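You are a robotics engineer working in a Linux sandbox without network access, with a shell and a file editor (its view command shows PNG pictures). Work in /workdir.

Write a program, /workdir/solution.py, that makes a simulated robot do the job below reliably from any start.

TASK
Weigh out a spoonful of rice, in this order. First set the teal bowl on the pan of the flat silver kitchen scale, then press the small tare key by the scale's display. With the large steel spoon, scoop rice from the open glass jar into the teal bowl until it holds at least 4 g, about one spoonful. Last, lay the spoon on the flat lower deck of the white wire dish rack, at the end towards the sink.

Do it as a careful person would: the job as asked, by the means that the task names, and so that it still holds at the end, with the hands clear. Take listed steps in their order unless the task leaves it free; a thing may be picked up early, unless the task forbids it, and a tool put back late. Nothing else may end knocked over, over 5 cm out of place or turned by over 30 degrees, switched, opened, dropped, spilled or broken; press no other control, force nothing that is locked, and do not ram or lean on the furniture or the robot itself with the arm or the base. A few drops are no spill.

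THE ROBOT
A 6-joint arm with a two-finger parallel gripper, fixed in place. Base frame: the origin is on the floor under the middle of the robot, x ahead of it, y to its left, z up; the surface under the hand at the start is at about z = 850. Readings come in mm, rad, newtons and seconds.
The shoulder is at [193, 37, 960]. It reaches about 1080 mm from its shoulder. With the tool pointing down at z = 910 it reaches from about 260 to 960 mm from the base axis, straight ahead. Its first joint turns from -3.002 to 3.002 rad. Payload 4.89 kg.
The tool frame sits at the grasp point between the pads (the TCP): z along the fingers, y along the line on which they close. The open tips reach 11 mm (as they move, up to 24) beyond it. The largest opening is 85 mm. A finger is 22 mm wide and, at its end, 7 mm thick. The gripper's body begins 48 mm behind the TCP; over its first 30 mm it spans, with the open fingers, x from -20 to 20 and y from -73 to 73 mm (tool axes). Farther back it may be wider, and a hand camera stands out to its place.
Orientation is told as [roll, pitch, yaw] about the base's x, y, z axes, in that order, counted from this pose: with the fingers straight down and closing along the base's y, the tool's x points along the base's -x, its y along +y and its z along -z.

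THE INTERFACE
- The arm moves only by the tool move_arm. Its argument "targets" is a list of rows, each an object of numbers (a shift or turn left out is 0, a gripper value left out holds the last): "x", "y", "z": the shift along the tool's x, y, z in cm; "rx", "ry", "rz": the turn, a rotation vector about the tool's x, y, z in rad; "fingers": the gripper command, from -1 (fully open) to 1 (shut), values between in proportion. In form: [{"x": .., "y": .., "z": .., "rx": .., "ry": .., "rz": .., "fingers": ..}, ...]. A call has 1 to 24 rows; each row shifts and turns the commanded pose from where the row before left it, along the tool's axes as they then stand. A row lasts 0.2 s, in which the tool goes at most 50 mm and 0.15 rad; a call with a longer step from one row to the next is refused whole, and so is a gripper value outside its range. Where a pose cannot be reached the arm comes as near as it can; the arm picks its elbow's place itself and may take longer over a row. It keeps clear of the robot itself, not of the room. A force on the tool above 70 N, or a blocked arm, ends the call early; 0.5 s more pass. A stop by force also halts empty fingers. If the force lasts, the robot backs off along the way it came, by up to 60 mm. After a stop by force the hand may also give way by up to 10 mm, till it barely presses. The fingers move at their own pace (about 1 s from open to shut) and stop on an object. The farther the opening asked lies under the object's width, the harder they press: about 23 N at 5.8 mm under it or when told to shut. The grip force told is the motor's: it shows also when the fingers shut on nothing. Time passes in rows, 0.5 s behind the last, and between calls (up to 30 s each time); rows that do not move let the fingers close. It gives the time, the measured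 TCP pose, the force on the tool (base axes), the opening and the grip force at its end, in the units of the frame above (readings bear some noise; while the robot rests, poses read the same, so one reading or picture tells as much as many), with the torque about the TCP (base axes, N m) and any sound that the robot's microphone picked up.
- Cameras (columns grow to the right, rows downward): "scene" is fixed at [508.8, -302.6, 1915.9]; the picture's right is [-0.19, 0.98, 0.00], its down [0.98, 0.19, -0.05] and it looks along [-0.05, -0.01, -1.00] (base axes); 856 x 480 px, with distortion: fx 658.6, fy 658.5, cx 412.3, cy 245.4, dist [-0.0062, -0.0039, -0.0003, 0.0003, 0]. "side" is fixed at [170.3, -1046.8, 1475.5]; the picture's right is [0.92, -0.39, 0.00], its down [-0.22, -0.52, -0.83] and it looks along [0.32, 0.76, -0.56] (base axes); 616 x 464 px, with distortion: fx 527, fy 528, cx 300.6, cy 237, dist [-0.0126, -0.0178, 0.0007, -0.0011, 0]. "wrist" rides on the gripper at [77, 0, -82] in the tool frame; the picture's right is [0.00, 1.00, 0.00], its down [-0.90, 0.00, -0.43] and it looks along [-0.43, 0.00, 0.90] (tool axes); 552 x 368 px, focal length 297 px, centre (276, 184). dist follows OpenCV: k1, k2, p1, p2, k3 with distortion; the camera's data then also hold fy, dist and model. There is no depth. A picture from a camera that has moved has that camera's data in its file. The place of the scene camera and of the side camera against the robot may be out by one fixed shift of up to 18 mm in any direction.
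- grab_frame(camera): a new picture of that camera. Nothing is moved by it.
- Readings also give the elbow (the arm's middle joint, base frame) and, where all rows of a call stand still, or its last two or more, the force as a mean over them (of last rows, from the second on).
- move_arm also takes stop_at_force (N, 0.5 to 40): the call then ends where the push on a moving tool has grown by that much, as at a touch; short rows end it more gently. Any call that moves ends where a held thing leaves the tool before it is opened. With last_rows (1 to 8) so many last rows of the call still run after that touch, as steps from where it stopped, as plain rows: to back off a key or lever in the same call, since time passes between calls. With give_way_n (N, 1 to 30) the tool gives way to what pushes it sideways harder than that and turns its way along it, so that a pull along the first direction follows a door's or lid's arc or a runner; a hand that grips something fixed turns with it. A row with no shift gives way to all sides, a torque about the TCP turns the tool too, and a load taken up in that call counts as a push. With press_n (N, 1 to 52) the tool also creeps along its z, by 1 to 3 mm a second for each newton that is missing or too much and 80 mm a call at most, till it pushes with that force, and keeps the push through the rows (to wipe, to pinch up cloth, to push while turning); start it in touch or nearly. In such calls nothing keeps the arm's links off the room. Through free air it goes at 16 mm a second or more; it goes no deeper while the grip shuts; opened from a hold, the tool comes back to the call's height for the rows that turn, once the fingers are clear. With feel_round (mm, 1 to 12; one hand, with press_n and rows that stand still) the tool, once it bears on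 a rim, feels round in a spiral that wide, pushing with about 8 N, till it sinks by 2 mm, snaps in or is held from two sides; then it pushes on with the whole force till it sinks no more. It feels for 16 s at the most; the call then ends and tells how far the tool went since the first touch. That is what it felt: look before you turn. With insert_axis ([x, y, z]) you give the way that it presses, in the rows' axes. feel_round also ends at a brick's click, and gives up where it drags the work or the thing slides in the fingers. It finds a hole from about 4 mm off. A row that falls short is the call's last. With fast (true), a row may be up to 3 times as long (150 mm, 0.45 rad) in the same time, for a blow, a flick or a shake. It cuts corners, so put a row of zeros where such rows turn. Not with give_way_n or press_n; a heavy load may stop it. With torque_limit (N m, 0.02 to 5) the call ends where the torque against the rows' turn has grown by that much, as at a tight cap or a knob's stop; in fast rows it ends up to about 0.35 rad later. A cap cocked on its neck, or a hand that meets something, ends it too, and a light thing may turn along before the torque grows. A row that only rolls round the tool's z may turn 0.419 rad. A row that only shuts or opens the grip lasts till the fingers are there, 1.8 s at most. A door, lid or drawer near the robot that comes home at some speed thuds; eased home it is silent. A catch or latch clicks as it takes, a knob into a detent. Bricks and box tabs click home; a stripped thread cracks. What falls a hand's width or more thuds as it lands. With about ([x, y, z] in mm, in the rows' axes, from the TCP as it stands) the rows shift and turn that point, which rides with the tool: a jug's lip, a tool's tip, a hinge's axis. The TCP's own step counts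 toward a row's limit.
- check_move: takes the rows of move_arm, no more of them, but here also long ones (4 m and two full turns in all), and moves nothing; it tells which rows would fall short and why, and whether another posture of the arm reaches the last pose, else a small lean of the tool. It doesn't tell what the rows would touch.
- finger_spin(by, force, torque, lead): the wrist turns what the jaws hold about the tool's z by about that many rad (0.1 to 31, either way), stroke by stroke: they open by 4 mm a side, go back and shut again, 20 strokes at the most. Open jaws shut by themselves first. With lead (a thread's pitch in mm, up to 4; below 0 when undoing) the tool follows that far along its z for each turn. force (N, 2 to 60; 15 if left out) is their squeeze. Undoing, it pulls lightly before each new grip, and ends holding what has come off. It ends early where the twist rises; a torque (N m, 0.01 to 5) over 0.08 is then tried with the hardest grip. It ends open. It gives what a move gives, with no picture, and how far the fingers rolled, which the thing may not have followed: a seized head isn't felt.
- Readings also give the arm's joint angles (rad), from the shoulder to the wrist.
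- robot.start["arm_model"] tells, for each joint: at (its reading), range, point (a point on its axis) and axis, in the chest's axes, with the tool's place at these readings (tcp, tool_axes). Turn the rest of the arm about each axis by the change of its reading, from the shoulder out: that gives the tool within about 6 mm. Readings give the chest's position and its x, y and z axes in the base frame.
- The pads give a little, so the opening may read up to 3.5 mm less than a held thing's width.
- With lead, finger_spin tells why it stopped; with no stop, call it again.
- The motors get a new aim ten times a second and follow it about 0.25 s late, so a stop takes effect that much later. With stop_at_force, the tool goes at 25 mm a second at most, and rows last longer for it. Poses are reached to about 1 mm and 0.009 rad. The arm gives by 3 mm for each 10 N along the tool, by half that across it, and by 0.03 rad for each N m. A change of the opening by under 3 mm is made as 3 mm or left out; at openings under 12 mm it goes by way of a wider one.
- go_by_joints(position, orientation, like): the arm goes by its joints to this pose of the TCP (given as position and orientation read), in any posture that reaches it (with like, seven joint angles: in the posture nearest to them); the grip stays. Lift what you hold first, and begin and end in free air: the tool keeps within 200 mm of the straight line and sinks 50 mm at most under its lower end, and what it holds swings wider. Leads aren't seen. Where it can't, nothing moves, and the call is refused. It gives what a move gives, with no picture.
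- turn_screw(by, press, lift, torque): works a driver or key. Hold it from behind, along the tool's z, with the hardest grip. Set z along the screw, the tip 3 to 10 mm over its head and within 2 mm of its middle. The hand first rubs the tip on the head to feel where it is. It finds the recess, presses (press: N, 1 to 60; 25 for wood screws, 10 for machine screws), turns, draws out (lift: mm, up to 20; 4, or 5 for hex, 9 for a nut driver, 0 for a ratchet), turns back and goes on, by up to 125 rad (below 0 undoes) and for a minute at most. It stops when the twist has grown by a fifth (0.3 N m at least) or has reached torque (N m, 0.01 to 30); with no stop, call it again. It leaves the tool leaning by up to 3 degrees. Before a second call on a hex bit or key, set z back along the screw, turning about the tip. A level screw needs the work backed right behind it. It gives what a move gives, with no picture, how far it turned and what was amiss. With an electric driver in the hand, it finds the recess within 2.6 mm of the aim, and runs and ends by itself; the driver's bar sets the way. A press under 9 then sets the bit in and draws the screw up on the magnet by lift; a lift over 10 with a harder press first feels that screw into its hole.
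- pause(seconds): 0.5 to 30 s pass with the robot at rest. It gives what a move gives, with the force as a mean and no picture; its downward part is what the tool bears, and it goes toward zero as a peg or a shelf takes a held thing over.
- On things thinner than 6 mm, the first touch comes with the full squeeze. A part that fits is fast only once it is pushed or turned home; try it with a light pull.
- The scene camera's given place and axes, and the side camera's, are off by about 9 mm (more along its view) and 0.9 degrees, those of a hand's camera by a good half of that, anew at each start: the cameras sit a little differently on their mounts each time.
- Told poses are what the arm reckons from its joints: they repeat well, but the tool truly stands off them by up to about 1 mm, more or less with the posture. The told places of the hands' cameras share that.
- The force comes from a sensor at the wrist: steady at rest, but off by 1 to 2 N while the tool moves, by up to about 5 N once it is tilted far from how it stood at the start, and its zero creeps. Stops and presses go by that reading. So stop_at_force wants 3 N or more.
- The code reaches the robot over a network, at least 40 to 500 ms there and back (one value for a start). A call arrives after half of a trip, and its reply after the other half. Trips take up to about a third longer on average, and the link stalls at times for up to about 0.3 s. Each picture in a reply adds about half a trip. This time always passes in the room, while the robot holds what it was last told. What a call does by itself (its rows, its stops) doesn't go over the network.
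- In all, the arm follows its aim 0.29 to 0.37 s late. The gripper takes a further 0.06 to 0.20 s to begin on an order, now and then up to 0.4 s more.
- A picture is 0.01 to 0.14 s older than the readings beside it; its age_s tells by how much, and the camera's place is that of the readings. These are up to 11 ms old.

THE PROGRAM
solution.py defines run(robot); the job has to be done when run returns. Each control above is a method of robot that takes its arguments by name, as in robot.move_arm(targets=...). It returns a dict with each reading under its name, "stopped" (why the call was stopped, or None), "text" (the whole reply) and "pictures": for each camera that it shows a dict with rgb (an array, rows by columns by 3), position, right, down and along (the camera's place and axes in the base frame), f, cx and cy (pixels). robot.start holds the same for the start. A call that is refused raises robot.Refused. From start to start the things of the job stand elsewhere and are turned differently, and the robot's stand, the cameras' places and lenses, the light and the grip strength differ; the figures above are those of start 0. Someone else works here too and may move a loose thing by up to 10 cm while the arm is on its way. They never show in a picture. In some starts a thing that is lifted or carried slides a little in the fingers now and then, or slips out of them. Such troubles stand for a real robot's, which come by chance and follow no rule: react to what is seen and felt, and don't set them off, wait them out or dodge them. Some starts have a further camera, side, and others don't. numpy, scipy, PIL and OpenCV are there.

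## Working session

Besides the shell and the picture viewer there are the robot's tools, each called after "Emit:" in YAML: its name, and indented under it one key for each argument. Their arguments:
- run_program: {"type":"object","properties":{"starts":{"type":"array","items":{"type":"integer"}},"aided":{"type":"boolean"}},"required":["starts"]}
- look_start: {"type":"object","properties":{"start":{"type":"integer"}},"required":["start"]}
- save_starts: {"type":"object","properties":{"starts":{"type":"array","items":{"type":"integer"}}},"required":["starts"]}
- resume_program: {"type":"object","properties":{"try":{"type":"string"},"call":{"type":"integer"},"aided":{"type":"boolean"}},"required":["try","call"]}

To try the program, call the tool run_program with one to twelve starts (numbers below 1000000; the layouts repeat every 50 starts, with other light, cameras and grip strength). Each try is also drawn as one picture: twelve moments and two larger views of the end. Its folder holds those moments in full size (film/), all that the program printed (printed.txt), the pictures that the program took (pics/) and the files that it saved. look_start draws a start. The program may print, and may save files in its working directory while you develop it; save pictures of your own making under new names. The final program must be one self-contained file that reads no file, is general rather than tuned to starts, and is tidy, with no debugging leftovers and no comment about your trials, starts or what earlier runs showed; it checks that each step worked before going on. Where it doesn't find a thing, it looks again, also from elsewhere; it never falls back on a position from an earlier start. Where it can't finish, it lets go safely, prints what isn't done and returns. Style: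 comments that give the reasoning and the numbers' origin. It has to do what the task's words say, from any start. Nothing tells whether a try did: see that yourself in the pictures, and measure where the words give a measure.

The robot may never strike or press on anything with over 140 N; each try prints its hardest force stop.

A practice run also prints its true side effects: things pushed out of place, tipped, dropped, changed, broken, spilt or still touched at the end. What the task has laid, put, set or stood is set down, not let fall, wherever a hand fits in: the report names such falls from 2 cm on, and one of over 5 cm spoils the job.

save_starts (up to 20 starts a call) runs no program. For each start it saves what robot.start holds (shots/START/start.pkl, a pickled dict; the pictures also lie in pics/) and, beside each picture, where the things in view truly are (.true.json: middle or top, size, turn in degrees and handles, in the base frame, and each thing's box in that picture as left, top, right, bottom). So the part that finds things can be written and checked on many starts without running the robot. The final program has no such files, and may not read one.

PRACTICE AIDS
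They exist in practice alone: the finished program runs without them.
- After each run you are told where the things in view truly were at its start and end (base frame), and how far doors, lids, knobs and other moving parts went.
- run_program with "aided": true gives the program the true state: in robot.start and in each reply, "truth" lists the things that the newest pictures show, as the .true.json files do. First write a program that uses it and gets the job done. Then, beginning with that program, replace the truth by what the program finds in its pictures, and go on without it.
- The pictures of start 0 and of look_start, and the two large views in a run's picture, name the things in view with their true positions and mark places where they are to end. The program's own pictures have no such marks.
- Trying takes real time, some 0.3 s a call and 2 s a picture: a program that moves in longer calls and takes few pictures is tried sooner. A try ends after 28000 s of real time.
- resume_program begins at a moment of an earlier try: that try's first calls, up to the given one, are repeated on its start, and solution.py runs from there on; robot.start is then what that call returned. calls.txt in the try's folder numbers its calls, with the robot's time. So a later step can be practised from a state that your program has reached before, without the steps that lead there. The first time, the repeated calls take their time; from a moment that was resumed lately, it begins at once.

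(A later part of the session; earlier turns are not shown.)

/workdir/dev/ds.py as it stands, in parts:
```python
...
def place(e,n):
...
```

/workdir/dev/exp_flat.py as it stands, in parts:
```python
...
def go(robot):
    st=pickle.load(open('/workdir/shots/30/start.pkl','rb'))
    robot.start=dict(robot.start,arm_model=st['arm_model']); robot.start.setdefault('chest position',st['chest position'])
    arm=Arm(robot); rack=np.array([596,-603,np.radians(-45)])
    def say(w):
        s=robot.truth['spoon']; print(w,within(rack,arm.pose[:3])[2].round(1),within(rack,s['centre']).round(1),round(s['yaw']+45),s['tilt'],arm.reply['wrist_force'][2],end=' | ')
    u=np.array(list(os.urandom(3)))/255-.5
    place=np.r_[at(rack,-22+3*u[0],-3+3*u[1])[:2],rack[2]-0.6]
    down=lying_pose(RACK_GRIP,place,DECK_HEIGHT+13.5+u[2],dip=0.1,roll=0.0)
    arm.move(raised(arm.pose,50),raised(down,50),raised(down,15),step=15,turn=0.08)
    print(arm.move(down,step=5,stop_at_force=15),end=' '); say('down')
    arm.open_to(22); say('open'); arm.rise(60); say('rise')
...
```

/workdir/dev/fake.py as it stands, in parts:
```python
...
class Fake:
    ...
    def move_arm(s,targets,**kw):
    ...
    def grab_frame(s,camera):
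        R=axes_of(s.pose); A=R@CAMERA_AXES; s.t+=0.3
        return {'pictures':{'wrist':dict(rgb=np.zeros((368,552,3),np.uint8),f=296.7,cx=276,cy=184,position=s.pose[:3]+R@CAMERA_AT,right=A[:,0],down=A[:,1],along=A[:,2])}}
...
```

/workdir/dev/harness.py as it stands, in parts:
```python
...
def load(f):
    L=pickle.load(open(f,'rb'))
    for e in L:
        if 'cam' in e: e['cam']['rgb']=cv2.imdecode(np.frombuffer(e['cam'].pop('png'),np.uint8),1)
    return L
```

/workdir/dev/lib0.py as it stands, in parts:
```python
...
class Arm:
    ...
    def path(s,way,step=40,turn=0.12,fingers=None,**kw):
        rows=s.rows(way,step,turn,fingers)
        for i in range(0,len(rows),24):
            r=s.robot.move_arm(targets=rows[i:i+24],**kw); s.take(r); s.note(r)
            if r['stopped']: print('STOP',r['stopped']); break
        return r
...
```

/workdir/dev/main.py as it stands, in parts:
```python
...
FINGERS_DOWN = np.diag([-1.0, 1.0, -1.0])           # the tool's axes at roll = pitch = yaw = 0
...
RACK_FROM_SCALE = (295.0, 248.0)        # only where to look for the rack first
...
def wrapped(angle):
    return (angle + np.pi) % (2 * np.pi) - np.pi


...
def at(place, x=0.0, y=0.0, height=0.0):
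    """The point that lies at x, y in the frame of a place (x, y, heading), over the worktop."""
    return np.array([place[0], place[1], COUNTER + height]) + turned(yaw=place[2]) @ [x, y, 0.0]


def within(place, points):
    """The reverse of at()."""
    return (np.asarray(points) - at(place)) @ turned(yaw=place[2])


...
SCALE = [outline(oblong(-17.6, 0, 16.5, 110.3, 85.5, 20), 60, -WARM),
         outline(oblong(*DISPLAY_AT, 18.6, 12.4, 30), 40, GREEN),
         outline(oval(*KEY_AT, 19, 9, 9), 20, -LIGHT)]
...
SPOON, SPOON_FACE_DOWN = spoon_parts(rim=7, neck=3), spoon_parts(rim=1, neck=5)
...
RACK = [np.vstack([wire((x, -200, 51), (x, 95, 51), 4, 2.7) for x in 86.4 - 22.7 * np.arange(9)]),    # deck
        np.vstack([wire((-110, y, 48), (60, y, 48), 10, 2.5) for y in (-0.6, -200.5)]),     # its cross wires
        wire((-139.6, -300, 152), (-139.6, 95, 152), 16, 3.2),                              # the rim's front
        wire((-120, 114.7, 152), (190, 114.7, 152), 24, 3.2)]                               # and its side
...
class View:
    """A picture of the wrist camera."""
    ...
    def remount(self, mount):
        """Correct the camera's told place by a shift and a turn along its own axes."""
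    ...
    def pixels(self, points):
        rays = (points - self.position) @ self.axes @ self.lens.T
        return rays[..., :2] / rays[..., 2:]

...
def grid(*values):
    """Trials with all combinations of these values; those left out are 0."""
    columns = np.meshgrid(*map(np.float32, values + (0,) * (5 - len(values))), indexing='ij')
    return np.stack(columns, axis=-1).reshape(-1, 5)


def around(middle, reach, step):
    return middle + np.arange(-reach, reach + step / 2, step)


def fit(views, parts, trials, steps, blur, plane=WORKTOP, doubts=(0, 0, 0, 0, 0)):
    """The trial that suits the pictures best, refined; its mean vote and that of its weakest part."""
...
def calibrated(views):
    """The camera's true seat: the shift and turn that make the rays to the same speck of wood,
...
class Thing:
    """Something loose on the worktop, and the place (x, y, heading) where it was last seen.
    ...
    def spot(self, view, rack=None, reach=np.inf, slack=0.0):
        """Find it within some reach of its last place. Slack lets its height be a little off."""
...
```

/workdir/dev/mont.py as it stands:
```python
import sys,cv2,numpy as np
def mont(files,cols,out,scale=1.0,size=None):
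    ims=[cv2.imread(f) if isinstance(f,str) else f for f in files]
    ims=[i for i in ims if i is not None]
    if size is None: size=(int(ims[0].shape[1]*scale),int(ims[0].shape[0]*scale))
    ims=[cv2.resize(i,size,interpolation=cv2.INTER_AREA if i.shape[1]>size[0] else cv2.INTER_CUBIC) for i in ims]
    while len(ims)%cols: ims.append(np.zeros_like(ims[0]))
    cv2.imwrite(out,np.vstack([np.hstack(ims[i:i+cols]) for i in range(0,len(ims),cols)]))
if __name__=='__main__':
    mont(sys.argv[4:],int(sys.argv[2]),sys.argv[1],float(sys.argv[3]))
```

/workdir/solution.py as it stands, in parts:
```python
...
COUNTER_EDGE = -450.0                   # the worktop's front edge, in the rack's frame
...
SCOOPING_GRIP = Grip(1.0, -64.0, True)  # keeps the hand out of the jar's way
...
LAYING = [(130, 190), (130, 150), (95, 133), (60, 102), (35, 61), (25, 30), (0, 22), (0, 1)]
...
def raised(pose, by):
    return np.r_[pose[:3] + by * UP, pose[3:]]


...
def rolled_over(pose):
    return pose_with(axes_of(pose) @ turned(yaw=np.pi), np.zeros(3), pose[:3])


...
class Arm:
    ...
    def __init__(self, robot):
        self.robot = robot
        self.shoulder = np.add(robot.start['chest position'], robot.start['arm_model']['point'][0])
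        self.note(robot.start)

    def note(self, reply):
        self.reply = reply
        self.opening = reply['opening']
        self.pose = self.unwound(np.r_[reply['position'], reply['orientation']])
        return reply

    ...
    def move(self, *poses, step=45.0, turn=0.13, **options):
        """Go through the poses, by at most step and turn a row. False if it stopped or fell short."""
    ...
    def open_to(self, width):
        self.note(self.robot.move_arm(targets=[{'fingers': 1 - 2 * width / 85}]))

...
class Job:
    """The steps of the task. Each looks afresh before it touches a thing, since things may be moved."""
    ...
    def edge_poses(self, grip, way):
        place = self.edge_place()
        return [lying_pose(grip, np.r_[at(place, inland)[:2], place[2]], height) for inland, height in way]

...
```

```bash
cd /workdir; ls runs/058_start44/pics | grep png | tr '\n' ' '; cat runs/058_start44/pics/246_wrist.json; echo; cat dev/harness.py; cat dev/t_turn.py | head -40
```

```text
000_scene.png 000_side.png 000_wrist.png 003_wrist.png 006_wrist.png 008_wrist.png 011_wrist.png 013_wrist.png 016_wrist.png 018_wrist.png 021_wrist.png 023_wrist.png 026_wrist.png 029_wrist.png 033_wrist.png 040_wrist.png 049_wrist.png 053_wrist.png 055_wrist.png 061_wrist.png 062_wrist.png 065_wrist.png 069_wrist.png 074_wrist.png 082_wrist.png 086_wrist.png 090_wrist.png 095_wrist.png 098_wrist.png 102_wrist.png 107_wrist.png 115_wrist.png 118_wrist.png 121_wrist.png 125_wrist.png 131_wrist.png 134_wrist.png 136_wrist.png 144_wrist.png 147_wrist.png 151_wrist.png 154_wrist.png 156_wrist.png 164_wrist.png 169_wrist.png 171_wrist.png 177_wrist.png 179_wrist.png 183_wrist.png 184_wrist.png 186_wrist.png 189_wrist.png 194_wrist.png 203_wrist.png 205_wrist.png 208_wrist.png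 212_wrist.png 218_wrist.png 220_wrist.png 223_wrist.png 226_wrist.png 229_wrist.png 246_wrist.png 249_wrist.png 252_wrist.png 253_wrist.png 256_wrist.png 258_wrist.png 260_wrist.png 262_wrist.png 264_wrist.png 267_wrist.png 269_wrist.png 271_wrist.png {"position": [511.3, -46.0, 1123.8], "right": [-0.9785, -0.206, 0.0027], "down": [-0.1767, 0.8325, -0.5252], "along": [0.106, -0.5144, -0.851], "f": 296.7, "cx": 276.0, "cy": 184.0, "age_s": 0.031}
"""Development wrapper: logs every call with the truth and the pictures."""
import pickle,cv2,numpy as np,inspect,time,traceback
class Spy:
    def __init__(s,robot):
        s.r=robot; s.start=robot.start; s.Refused=robot.Refused; s.log=[]; s.truth={}; s.clicked=False; s.n=0
        s.rec('start',{},robot.start)
    def rec(s,name,kw,r):
        for t in r.get('truth') or []: s.truth[t['name']+(' body' if t['name']=='dish rack' and 'top' not in t else '')]=t
        if r.get('heard') and 'click' in str(r['heard']): s.clicked=True
        tag='/'.join(f.function for f in inspect.stack()[::-1] if f.filename.endswith(('main.py','solution.py','main_019.py','exp_deep.py')) and f.function not in('run','<listcomp>','<lambda>'))
        e={k:v for k,v in r.items() if k not in('pictures','truth','text','arm_model')}
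        e.update(n=s.n,name=name,tag=tag,truth={k:v for k,v in s.truth.items() if k in('bowl','spoon','rice jar','kitchen scale pan','dish rack','dish rack body','lid','kitchen scale tare button')},fresh=[t['name'] for t in r.get('truth') or []],rows=len(kw.get('targets',())),opt={k:v for k,v in kw.items() if k!='targets'})
        c=(r.get('pictures') or {}).get('wrist')
        if c is not None and name!='move_arm': e['cam']=dict({k:v for k,v in c.items() if k!='rgb'},png=cv2.imencode('.png',c['rgb'])[1].tobytes())
        s.log.append(e); s.n+=1
        if r.get('heard') and 'click' not in str(r['heard']): print('HEARD',r['heard'],tag,e['n'])
        if r.get('stopped') and 'stop_at_force' not in kw: print('STOP',e['n'],tag,str(r['stopped'])[:150])
        for k in r:
            if 'leant' in k or 'out of reach' in k: print('NOTE',e['n'],tag,k,str(r[k])[-60:])
    def __getattr__(s,name):
        def f(**kw):
            r=getattr(s.r,name)(**kw); s.rec(name,kw,r); return r
        return f
    def save(s): pickle.dump(s.log,open('log.pkl','wb'))
def go(robot,run):
    s=Spy(robot); t=time.time()
    try: run(s)
    except Exception: print(traceback.format_exc()[-900:])
    s.save(); print('calls',s.n,'pics',sum('cam' in e for e in s.log),'t',s.log[-1].get('time_s'),'real',round(time.time()-t))
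def load(f):
    L=pickle.load(open(f,'rb'))
    for e in L:
        if 'cam' in e: e['cam']['rgb']=cv2.imdecode(np.frombuffer(e['cam'].pop('png'),np.uint8),1)
    return L
import fake,numpy as np
from main import *
def job(k):
    F=fake.Fake(k,np.random.default_rng(0),False); J=Job(F); F.job=J; J.rack=F.rack
    for t in (J.scale,J.bowl,J.jar,J.lid,J.spoon): t.place=F.P[t.name].copy()
    J.bowl.place=np.r_[J.scale.place[:2],0]
    return F,J
if __name__=='__main__':
  for k in range(20):
    F,J=job(k); e=J.edge_place(); o=[]
    for lean in (1.0,1.2,1.3,1.4):
        g=Grip(lean,-64,True); r=[]
        for spin in (0,np.pi):
            P=[lying_pose(g,np.r_[at(e,a)[:2],e[2]],h) for a,h in ((0,0),(0,22),(0,60),(90,22),(90,110))]
            P=[pose_with(axes_of(p)@turned(yaw=spin),np.zeros(3),p[:3]) for p in P]
            r.append([int(J.room([p],26)) for p in P])
        o.append(str([min(x) for x in r]) if k else str(r))
    p=lying_pose(Grip(1.3,-64,True),e); y=J.arm.posture(p)[0]; w=p[:3]-242*axes_of(p)[:,2]-J.arm.shoulder; b=np.arctan2(w[1],w[0])-np.arcsin(134/np.hypot(*w[:2]))
    print(k,within(J.rack,J.arm.shoulder)[:2].round(),within(J.rack,at(e))[:2].round(),round(e[2]-J.rack[2],2),'twist %.2f inline %.2f'%(wrapped(b-y),axes_of(p)[:,2]@towards(b+np.pi/2)),*o)
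```

```bash
cd /workdir/dev; cat > t_44.py <<'E'
import json,cv2,numpy as np,sys
from main import *
from mont import mont
np.set_printoptions(precision=2,suppress=True)
D='/workdir/runs/058_start44/pics/'
def V(n,op,m):
    j=json.load(open(D+'%03d_wrist.json'%n)); j['rgb']=cv2.imread(D+'%03d_wrist.png'%n)[...,::-1].copy(); return View(j,op,m)
vs=[V(n,85,np.zeros(6)) for n in (6,8,11,13,16,18)]
m=calibrated(vs); print(m)
for v in vs: v.remount(m)
sc=Thing('scale',SCALE,0.3,turns=True); sc.spot(vs[1]); rack=np.r_[at(sc.place,*RACK_FROM_SCALE)[:2],sc.place[2]]
trials = grid(*(around(*axis) for axis in zip(rack, (140, 140, 0.12), (3, 3, 0.02))))
rack=fit(vs[-2:],RACK,trials,(3,3,0.02,0,0),1.5)[0][:3].astype(float); print('rack',rack)
sp=Thing('spoon',SPOON,0.3,turns=True,juts=True); ims=[]
for n,op in ((218,24),(220,24),(223,24),(226,26),(229,26),(246,24),(249,26),(252,26),(253,26)):
    v=V(n,op,m); sp.parts=SPOON_FACE_DOWN if n in (226,229) else SPOON
    ok=sp.spot(v,rack,reach=120 if sp.place is not None else np.inf)
    print(n,ok,within(rack,at(sp.place))[:2],round(wrapped(sp.place[2]-rack[2]),2),'tcp',within(rack,v.tool[0]),Rotation.from_matrix(v.tool[1]@FINGERS_DOWN).as_euler('xyz')-[0,0,rack[2]])
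    im=v.rgb[...,::-1].copy()
    for p in v.pixels(np.array([at(sp.place,*q) for q in np.vstack(SPOON)[::3,:3]])): cv2.circle(im,tuple(map(int,p)),1,(0,0,255) if ok else (255,0,0),-1)
    cv2.putText(im,str(n),(5,20),0,0.7,(0,255,0),2); ims.append(im)
mont(ims,3,'m1.png')
E
python3 t_44.py
```

```text
[ 2.54  0.53  5.17 -0.   -0.01  0.  ]
rack [ 601.61 -589.29    5.42]
218 True [-381.9   236.25] -0.47 tcp [-447.88  271.24   89.07] [ 0.    1.   -3.64]
220 True [-380.01  234.39] -0.48 tcp [-332.3   233.87  274.76] [-0.    0.35 -6.28]
223 True [-380.62  235.25] -0.51 tcp [-371.69  185.7   121.15] [ 0.  -0.3 -5.2]
226 True [-378.62  234.4 ] -0.48 tcp [-449.27  269.63   59.02] [-0.    1.   -3.63]
229 True [-378.72  234.94] -0.48 tcp [-446.91  269.32    8.69] [ 0.    1.   -3.61]
246 True [-333.65  282.37] -0.25 tcp [-448.45  270.79  164.94] [ 0.    1.   -3.64]
249 True [-355.43  351.12] 0.65 tcp [-344.56  286.24   77.01] [-0.   0.3 -3.4]
252 False [-355.43  351.12] 0.65 tcp [-365.48  343.82   75.81] [ 0.    0.3  -2.49]
253 False [-355.43  351.12] 0.65 tcp [-365.46  343.81   75.81] [ 0.    0.3  -2.49]
```

View /workdir/dev/m1.png

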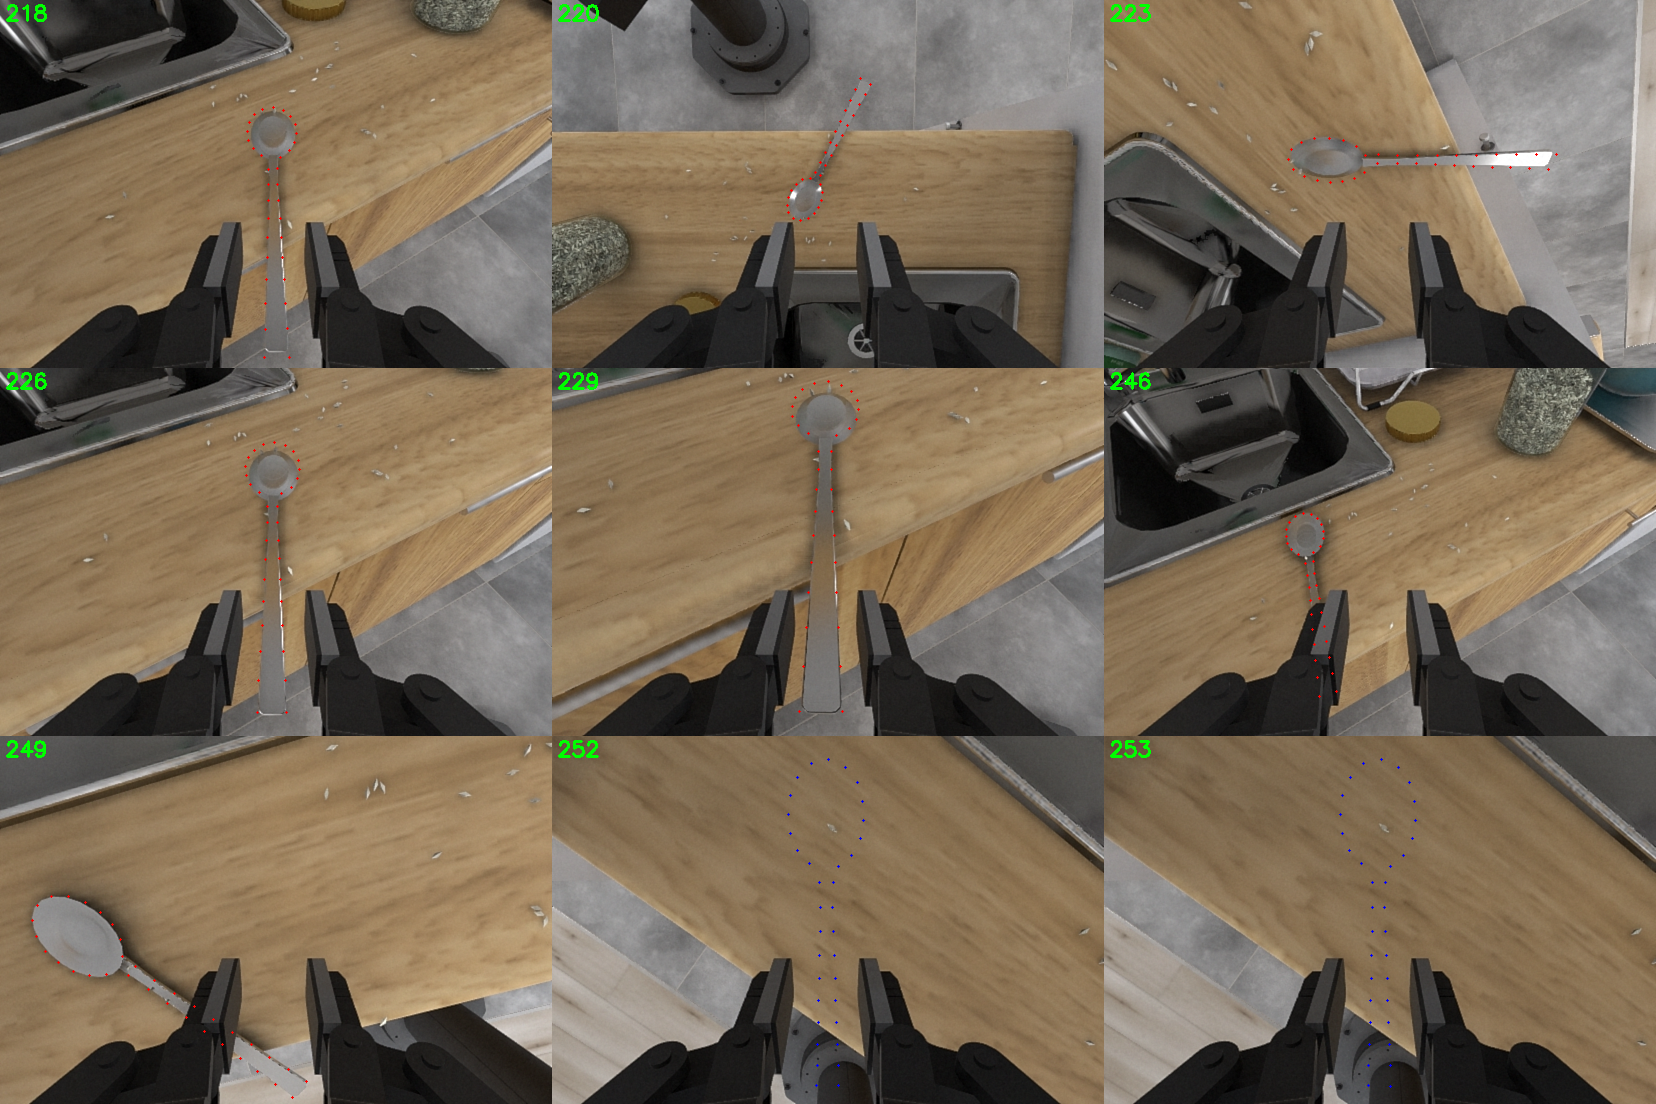

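```bash
cd /workdir/dev; cat > exp_44.py <<'E'
import numpy as np
def run(robot):
    for k in range(12):
        r=robot.grab_frame(camera='wrist' if k%3 else 'scene')
        for t in r.get('truth') or []:
            if t['name']=='spoon': print(r.get('time_s'),t['centre'],t['yaw'],t['tilt'])
        robot.pause(seconds=1.5)
E
cp exp_44.py ../solution.py
```

```text
(no output)
```

Emit:
resume_program:
  try: "058_start44"
  call: 205
  aided: true

```text
start 44: the program ran to its end; ended at 400 s after 24 calls; force stops 0; side effects: none; picture: runs/059_start44/film.png
truly, at the start (base frame, mm): bowl middle [727.0, -171.0, 880.0], turned -52.0 degrees; kitchen scale pan top [251.0, -562.0, 868.0], turned -139.0 degrees; kitchen scale tare button middle [141.0, -519.0, 869.0], slid to -0.0 (shut 0.0, open 2.0); spoon middle [460.0, -253.0, 853.0], turned -139.0 degrees; rice jar middle [387.0, -437.0, 924.0], turned 7.0 degrees; dish rack top [631.0, -624.0, 901.0], turned -139.0 degrees
truly, at the end (base frame, mm): bowl middle [253.0, -561.0, 898.0], turned -50.0 degrees; kitchen scale pan top [251.0, -562.0, 868.0], turned -139.0 degrees; kitchen scale tare button middle [141.0, -519.0, 869.0], slid to -0.0 (shut 0.0, open 2.0); spoon middle [638.0, -130.0, 853.0], turned -20.0 degrees; rice jar middle [387.0, -437.0, 924.0], turned 7.0 degrees; dish rack top [631.0, -624.0, 901.0], turned -139.0 degrees; lid middle [546.0, -429.0, 858.0], turned 131.0 degrees
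truly, parts that move: kitchen scale tare button slides from 0 (shut) to 2 (open) mm: -0 at the start, -0 to 2 on the way, -0 at the end; hob power key slides from 0 (shut) to 2 (open) mm: -0 at the start, -0 to -0 on the way, -0 at the end; back ring key slides from 0 (shut) to 2 (open) mm: -0 at the start, -0 to -0 on the way, -0 at the end; front ring key slides from 0 (shut) to 2 (open) mm: -0 at the start, -0 to -0 on the way, -0 at the end; hob minus key slides from 0 (shut) to 2 (open) mm: -0 at the start, -0 to -0 on the way, -0 at the end; tap spout turns from -28 (shut) to 28 (open) degrees: 0 at the start, 0 to 0 on the way, 0 at the end; kitchen tap turns from 0 (shut) to 28 (open) degrees: -0 at the start, -0 to -0 on the way, -0 at the end; hob plus key slides from 0 (shut) to 2 (open) mm: -0 at the start, -0 to -0 on the way, -0 at the end
None [554.0, -142.0, 855.0] -70.0 12
None [584.0, -135.0, 856.0] -57.0 9
None [587.0, -145.0, 857.0] -59.0 24
None [608.0, -140.0, 854.0] -37.0 5
None [623.0, -132.0, 856.0] -29.0 9
None [625.0, -146.0, 857.0] -26.0 13
None [638.0, -130.0, 853.0] -20.0 0
None [638.0, -130.0, 853.0] -20.0 0
None [638.0, -130.0, 853.0] -20.0 0
None [638.0, -130.0, 853.0] -20.0 0
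None [638.0, -130.0, 853.0] -20.0 0
None [638.0, -130.0, 853.0] -20.0 0
```

```bash
cd /workdir; for s in 41 46 47; do echo == $s; tail -14 runs/058_start$s/calls.txt | tr '\n' ';'; echo; tail -2 runs/058_start$s/printed.txt; done; cd dev; cat > exp_44.py <<'E'
import numpy as np
def run(robot):
    for k in range(12):
        g=robot.grab_frame(camera='wrist')
        s=[t for t in g.get('truth') or [] if t['name']=='spoon']
        r=robot.move_arm(targets=[{'z':0.5}]*2,stop_at_force=15)
        print(s and (s[0]['centre'],s[0]['yaw'],s[0]['tilt']),'->',round(r['position'][2]-850),r['wrist_force'],r['opening'],r['gripper_force'],r['stopped'],r.get('heard'))
        if r['opening']<1.5: break
E
cp exp_44.py ../solution.py
```

```text
== 41
200 439.5 s grab_frame;201 442.4 s move_arm;202 444.1 s move_arm;203 445.7 s move_arm;204 447.7 s move_arm;205 450.3 s move_arm;206 450.6 s grab_frame;207 455.4 s move_arm;208 455.7 s grab_frame;209 457.4 s move_arm;210 460.4 s move_arm;211 462.2 s move_arm;212 462.6 s grab_frame;213 464.0 s move_arm;
The spoon slipped out with the hand 181 mm high.
Done.
== 46
220 429.7 s grab_frame;221 432.3 s move_arm;222 433.7 s move_arm;223 435.0 s move_arm;224 436.7 s move_arm;225 439.0 s move_arm;226 439.0 s grab_frame;227 443.4 s move_arm;228 443.5 s grab_frame;229 444.8 s move_arm;230 446.1 s move_arm;231 447.1 s move_arm;232 447.2 s grab_frame;233 448.2 s move_arm;
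The spoon slipped out with the hand 212 mm high.
Done.
== 47
165 326.6 s grab_frame;166 329.3 s move_arm;167 330.9 s move_arm;168 332.3 s move_arm;169 334.1 s move_arm;170 336.5 s move_arm;171 336.7 s grab_frame;172 341.3 s move_arm;173 341.5 s grab_frame;174 343.0 s move_arm;175 344.7 s move_arm;176 346.1 s move_arm;177 346.3 s grab_frame;178 347.5 s move_arm;
The spoon slipped out with the hand 205 mm high.
Done.
```

Emit:
resume_program:
  try: "058_start47"
  call: 173
  aided: true

```text
start 47: the program ran to its end; ended at 345 s after 4 calls; force stops 0; side effects: none; picture: runs/060_start47/film.png
truly, at the start (base frame, mm): bowl middle [676.0, -138.0, 880.0], turned 24.0 degrees; kitchen scale pan top [302.0, -576.0, 868.0], turned -132.0 degrees; kitchen scale tare button middle [188.0, -548.0, 869.0], slid to -0.0 (shut 0.0, open 2.0); spoon middle [469.0, -242.0, 853.0], turned -132.0 degrees; rice jar middle [384.0, -425.0, 924.0], turned 137.0 degrees; dish rack top [688.0, -587.0, 901.0], turned -132.0 degrees
truly, at the end (base frame, mm): bowl middle [304.0, -576.0, 898.0], turned 24.0 degrees; kitchen scale pan top [302.0, -576.0, 868.0], turned -132.0 degrees; kitchen scale tare button middle [188.0, -548.0, 869.0], slid to -0.0 (shut 0.0, open 2.0); spoon middle [665.0, -549.0, 905.0], turned -87.0 degrees; rice jar middle [384.0, -425.0, 924.0], turned 137.0 degrees; dish rack top [688.0, -587.0, 901.0], turned -132.0 degrees; cutlery cup middle [782.0, -654.0, 948.0], turned -132.0 degrees; lid middle [577.0, -405.0, 858.0], turned 138.0 degrees; dish rack middle [644.0, -681.0, 988.0], turned -132.0 degrees; drip tray middle [644.0, -681.0, 869.0], turned -132.0 degrees; tap spout middle [975.0, -327.0, 902.0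], turned to 0.0 degrees (shut -28.0, open 28.0); kitchen tap middle [1032.0, -323.0, 943.0], turned to -0.0 degrees (shut 0.0, open 28.0); kitchen scale middle [289.0, -564.0, 859.0], turned -132.0 degrees; washing-up liquid middle [1067.0, -429.0, 963.0], turned -132.0 degrees
truly, parts that move: kitchen scale tare button slides from 0 (shut) to 2 (open) mm: -0 at the start, -0 to 2 on the way, -0 at the end; hob power key slides from 0 (shut) to 2 (open) mm: -0 at the start, -0 to -0 on the way, -0 at the end; back ring key slides from 0 (shut) to 2 (open) mm: -0 at the start, -0 to -0 on the way, -0 at the end; front ring key slides from 0 (shut) to 2 (open) mm: -0 at the start, -0 to -0 on the way, -0 at the end; hob minus key slides from 0 (shut) to 2 (open) mm: -0 at the start, -0 to -0 on the way, -0 at the end; tap spout turns from -28 (shut) to 28 (open) degrees: 0 at the start, 0 to 0 on the way, 0 at the end; kitchen tap turns from 0 (shut) to 28 (open) degrees: -0 at the start, -0 to -0 on the way, -0 at the end; hob plus key slides from 0 (shut) to 2 (open) mm: -0 at the start, -0 to -0 on the way, -0 at the end
([664.0, -558.0, 1060.0], -87.0, 8) -> 222 [0.5, 0.0, 0.2] 12.0 31.0 None None
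([665.0, -560.0, 1051.0], -87.0, 8) -> 213 [0.4, 0.4, 0.7] 0.0 25.2 stopped in row 2: the held thing left the tool; the commanded pose is now the measured one thud
```

```bash
cd /workdir; cp dev/main.py solution.py; ls runs/059_start44/pics | grep png | tr '\n' ' '; cd dev; python3 mont.py m1.png 3 1.0 $(ls ../runs/059_start44/pics/*wrist.png | tail -9 | head -6)
```

```text
244_scene.png 246_wrist.png 248_wrist.png 250_scene.png 252_wrist.png 254_wrist.png 256_scene.png 258_wrist.png 260_wrist.png 262_scene.png 264_wrist.png 266_wrist.png 
```

View /workdir/dev/m1.png

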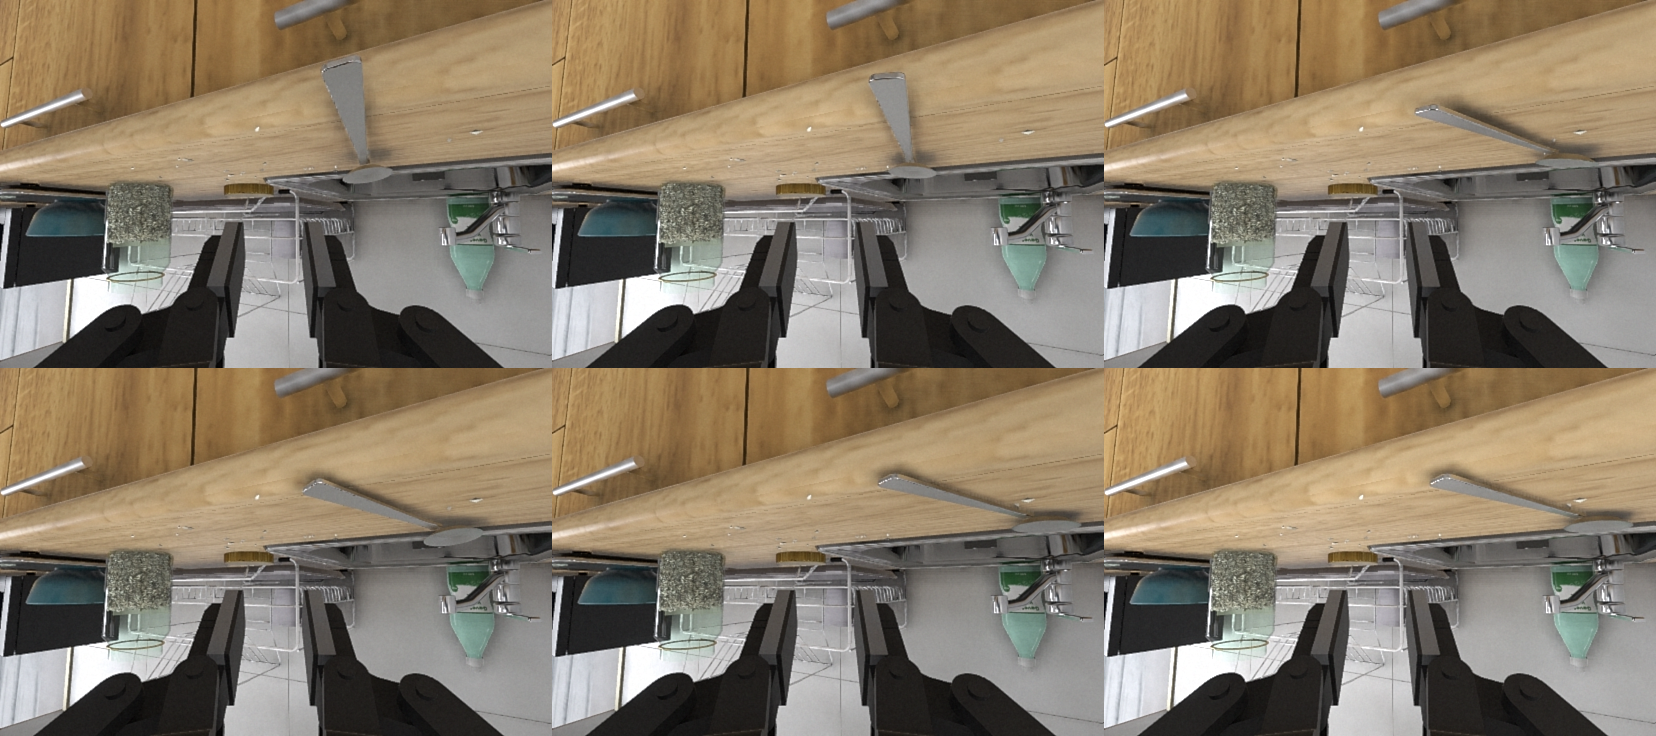

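```bash
cd /workdir/dev; cat > exp_44.py <<'E'
import numpy as np
def run(robot):
    def say(w,r):
        g=robot.grab_frame(camera='wrist')
        s=[t for t in g.get('truth') or [] if t['name']=='spoon']
        print(w,s and (s[0]['centre'],s[0]['yaw'],s[0]['tilt']),r['position'],r['wrist_force'],r['opening'],r.get('heard'))
    say('held',robot.start)
    say('open',robot.move_arm(targets=[{'fingers':1-2*24/85}]))
    for k in range(3): say('wait',robot.pause(seconds=1))
E
cp exp_44.py ../solution.py
```

```text
(no output)
```

Emit:
resume_program:
  try: "058_start44"
  call: 203
  aided: true

```text
start 44: the program ran to its end; ended at 377 s after 9 calls; force stops 0; side effects: none; picture: runs/061_start44/film.png
truly, at the start (base frame, mm): bowl middle [727.0, -171.0, 880.0], turned -52.0 degrees; kitchen scale pan top [251.0, -562.0, 868.0], turned -139.0 degrees; kitchen scale tare button middle [141.0, -519.0, 869.0], slid to -0.0 (shut 0.0, open 2.0); spoon middle [460.0, -253.0, 853.0], turned -139.0 degrees; rice jar middle [387.0, -437.0, 924.0], turned 7.0 degrees; dish rack top [631.0, -624.0, 901.0], turned -139.0 degrees
truly, at the end (base frame, mm): bowl middle [253.0, -561.0, 898.0], turned -50.0 degrees; kitchen scale pan top [251.0, -562.0, 868.0], turned -139.0 degrees; kitchen scale tare button middle [141.0, -519.0, 869.0], slid to -0.0 (shut 0.0, open 2.0); spoon middle [576.0, -151.0, 854.0], turned -49.0 degrees; rice jar middle [387.0, -437.0, 924.0], turned 7.0 degrees; dish rack top [631.0, -624.0, 901.0], turned -139.0 degrees; lid middle [546.0, -429.0, 858.0], turned 131.0 degrees; left sink cupboard door middle [630.0, -108.0, 460.0], turned to 0.0 degrees (shut 0.0, open 88.0)
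truly, parts that move: kitchen scale tare button slides from 0 (shut) to 2 (open) mm: -0 at the start, -0 to 2 on the way, -0 at the end; hob power key slides from 0 (shut) to 2 (open) mm: -0 at the start, -0 to -0 on the way, -0 at the end; back ring key slides from 0 (shut) to 2 (open) mm: -0 at the start, -0 to -0 on the way, -0 at the end; front ring key slides from 0 (shut) to 2 (open) mm: -0 at the start, -0 to -0 on the way, -0 at the end; hob minus key slides from 0 (shut) to 2 (open) mm: -0 at the start, -0 to -0 on the way, -0 at the end; tap spout turns from -28 (shut) to 28 (open) degrees: 0 at the start, 0 to 0 on the way, 0 at the end; kitchen tap turns from 0 (shut) to 28 (open) degrees: -0 at the start, -0 to -0 on the way, -0 at the end; hob plus key slides from 0 (shut) to 2 (open) mm: -0 at the start, -0 to -0 on the way, -0 at the end
held ([531.0, -141.0, 854.0], -78.0, 2) [516.6, -72.1, 866.4] [1.5, 0.2, 2.2] 12.0 None
open ([536.0, -142.0, 857.0], -74.0, 7) [516.5, -72.2, 865.4] [1.4, 1.0, -0.9] 24.0 None
wait ([550.0, -146.0, 855.0], -64.0, 0) [516.5, -72.2, 865.5] [1.3, 0.9, -0.9] 24.0 None
wait ([555.0, -155.0, 854.0], -65.0, 1) [516.5, -72.2, 865.5] [1.3, 1.1, -1.4] 24.0 None
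wait ([575.0, -151.0, 856.0], -50.0, 1) [516.5, -72.2, 865.5] [1.8, 1.1, -0.9] 24.0 None
```

```bash
cd /workdir; cp dev/main.py solution.py; cd dev; python3 - <<'E'
import cv2,glob
from mont import mont
fs=sorted(glob.glob('../runs/061_start44/pics/*wrist.png'))
print(fs)
ims=[cv2.imread(f) for f in fs[-5:-1]]
mont([i[90:290,160:460] for i in ims],2,'m1.png',2.6)
E
```

```text
['../runs/061_start44/pics/242_wrist.png', '../runs/061_start44/pics/244_wrist.png', '../runs/061_start44/pics/246_wrist.png', '../runs/061_start44/pics/249_wrist.png', '../runs/061_start44/pics/251_wrist.png']
```

View /workdir/dev/m1.png

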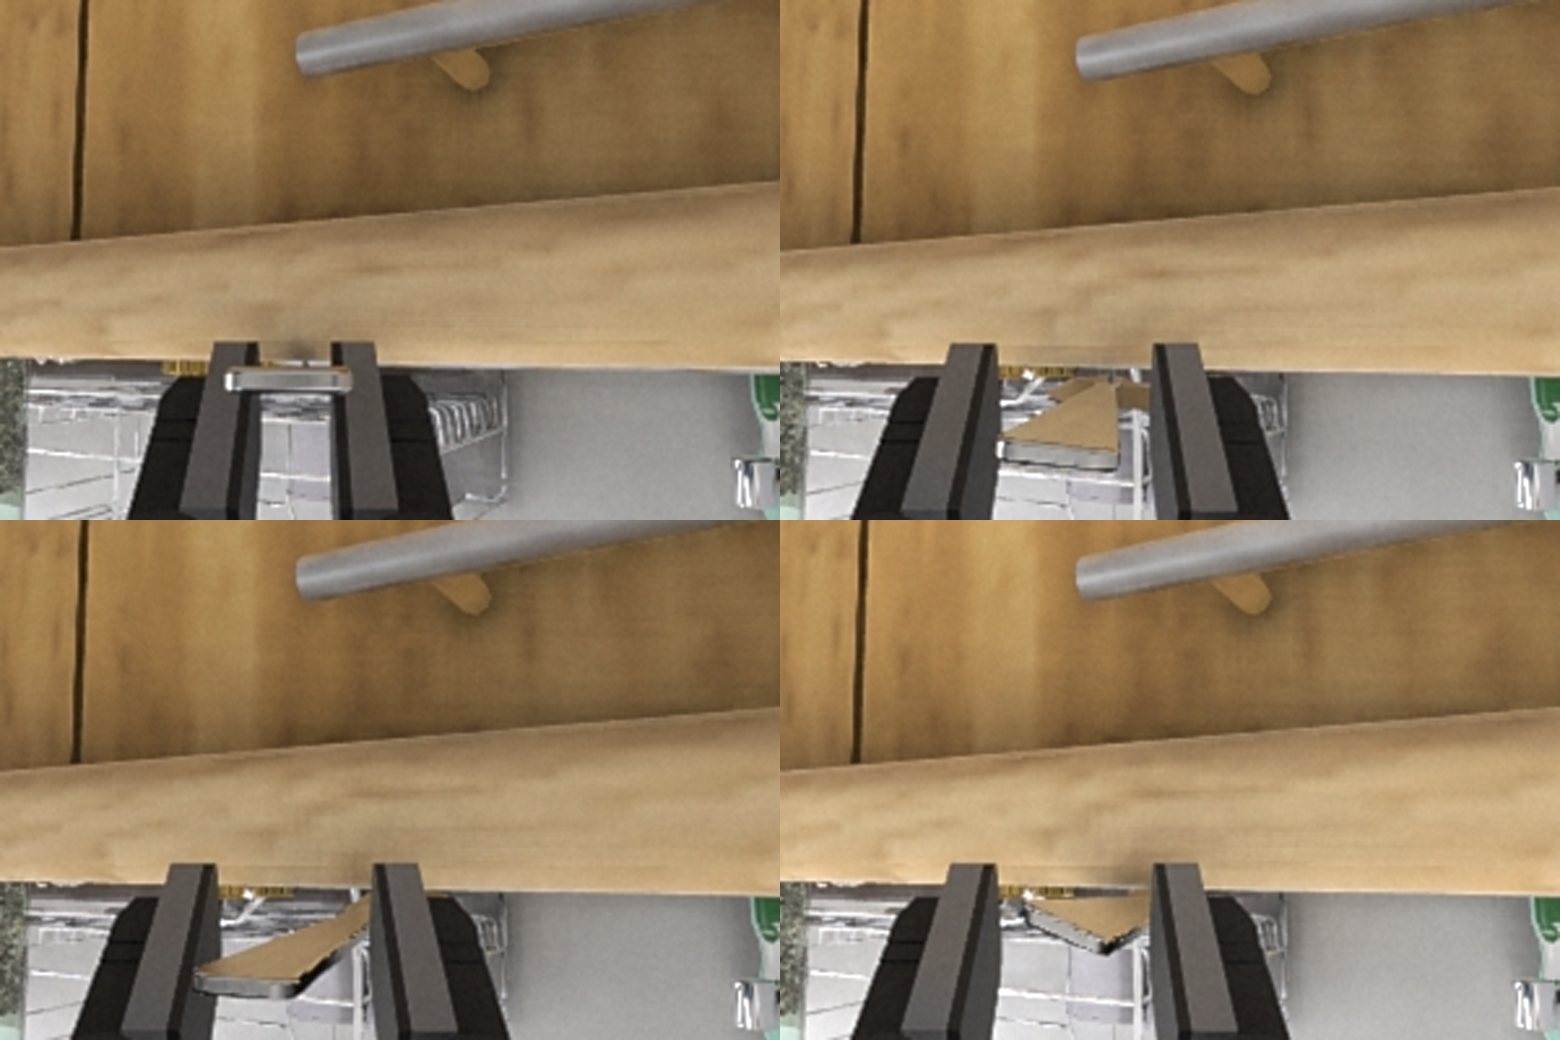

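```bash
cd /workdir/dev; cat > exp_44.py <<'E'
import sys,pickle; sys.path.insert(0,'/workdir/dev')
from main_058 import *
Y=330
def run(robot):
    st=pickle.load(open('/workdir/shots/30/start.pkl','rb'))
    robot.start=dict(robot.start,arm_model=robot.start.get('arm_model',st['arm_model'])); robot.start.setdefault('chest position',st['chest position'])
    J=Job(robot); J.rack=np.array([601.61,-589.29,5.42]); arm=J.arm
    def say(w):
        g=robot.grab_frame(camera='wrist'); r=arm.reply
        s=[t for t in g.get('truth') or [] if t['name']=='spoon']
        print(w,s and (s[0]['centre'],s[0]['yaw'],s[0]['tilt']),r['position'],r['wrist_force'],r['opening'],r.get('heard'))
    heading=J.rack[2]-0.5
    corner=np.r_[at(J.rack,COUNTER_EDGE-8,Y)[:2],heading]
    place=np.r_[at(corner,-SCOOPING_GRIP.along-11,-22)[:2],heading]
    J.edge_place=lambda: place
    way=[raised(rolled_over(pose),6) for pose in J.edge_poses(SCOOPING_GRIP,LAYING)]
    arm.move(way[0],step=20); arm.move(*way[1:],step=5,stop_at_force=15)
    say('held'); arm.open_to(24); say('open')
    for k in range(2): arm.note(robot.pause(seconds=1.5)); say('wait')
E
cp exp_44.py ../solution.py
```

```text
(no output)
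```

Emit:
resume_program:
  try: "058_start44"
  call: 200
  aided: true

```text
start 44: the program ran to its end; ended at 378 s after 11 calls; force stops 0; side effects: spoon on the floor; spoon doesn't lie flat; picture: runs/062_start44/film.png
truly, at the start (base frame, mm): bowl middle [727.0, -171.0, 880.0], turned -52.0 degrees; kitchen scale pan top [251.0, -562.0, 868.0], turned -139.0 degrees; kitchen scale tare button middle [141.0, -519.0, 869.0], slid to -0.0 (shut 0.0, open 2.0); spoon middle [460.0, -253.0, 853.0], turned -139.0 degrees; rice jar middle [387.0, -437.0, 924.0], turned 7.0 degrees; dish rack top [631.0, -624.0, 901.0], turned -139.0 degrees
truly, at the end (base frame, mm): bowl middle [253.0, -561.0, 898.0], turned -50.0 degrees; kitchen scale pan top [251.0, -562.0, 868.0], turned -139.0 degrees; kitchen scale tare button middle [141.0, -519.0, 869.0], slid to -0.0 (shut 0.0, open 2.0); spoon middle [219.0, -158.0, 35.0], turned 102.0 degrees; rice jar middle [387.0, -437.0, 924.0], turned 7.0 degrees; dish rack top [631.0, -624.0, 901.0], turned -139.0 degrees; lid middle [546.0, -429.0, 858.0], turned 131.0 degrees; left sink cupboard door middle [630.0, -108.0, 460.0], turned to 0.0 degrees (shut 0.0, open 88.0)
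truly, parts that move: kitchen scale tare button slides from 0 (shut) to 2 (open) mm: -0 at the start, -0 to 2 on the way, -0 at the end; hob power key slides from 0 (shut) to 2 (open) mm: -0 at the start, -0 to -0 on the way, -0 at the end; back ring key slides from 0 (shut) to 2 (open) mm: -0 at the start, -0 to -0 on the way, -0 at the end; front ring key slides from 0 (shut) to 2 (open) mm: -0 at the start, -0 to -0 on the way, -0 at the end; hob minus key slides from 0 (shut) to 2 (open) mm: -0 at the start, -0 to -0 on the way, -0 at the end; tap spout turns from -28 (shut) to 28 (open) degrees: 0 at the start, 0 to 0 on the way, 0 at the end; kitchen tap turns from 0 (shut) to 28 (open) degrees: -0 at the start, -0 to -0 on the way, -0 at the end; hob plus key slides from 0 (shut) to 2 (open) mm: -0 at the start, -0 to -0 on the way, -0 at the end
held ([543.0, -75.0, 852.0], -78.0, 2) [528.4, -6.6, 864.9] [1.3, 0.8, 0.2] 12.0 None
open ([218.0, -157.0, 38.0], 106.0, 24) [527.9, -7.0, 864.2] [2.2, 1.1, -1.0] 24.0 thud
wait ([219.0, -158.0, 35.0], 102.0, 33) [528.0, -7.0, 864.2] [1.7, 0.6, -0.8] 24.0 None
wait ([219.0, -158.0, 35.0], 102.0, 33) [527.9, -7.0, 864.2] [1.8, 1.3, -0.6] 24.0 None
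```

```bash
cd /workdir; cp dev/main.py solution.py; tail -12 runs/062_start44/calls.txt | tr '\n' ';'; ls runs/062_start44/film runs/062_start44/pics | tr '\n' ' '
```

```text
200 357.1 s move_arm;201 358.6 s move_arm;202 364.1 s move_arm;203 369.6 s move_arm;204 371.8 s move_arm;205 371.8 s grab_frame;206 373.2 s move_arm;207 373.3 s grab_frame;208 375.5 s pause;209 375.5 s grab_frame;210 377.7 s pause;211 377.8 s grab_frame;runs/062_start44/film: 00_0s.png 01_26s.png 02_45s.png 03_68s.png 04_88s.png 05_114s.png 06_135s.png 07_175s.png 08_212s.png 09_269s.png 10_315s.png 11_378s.png  runs/062_start44/pics: 243_wrist.json 243_wrist.png 245_wrist.json 245_wrist.png 248_wrist.json 248_wrist.png 250_wrist.json 250_wrist.png 
```

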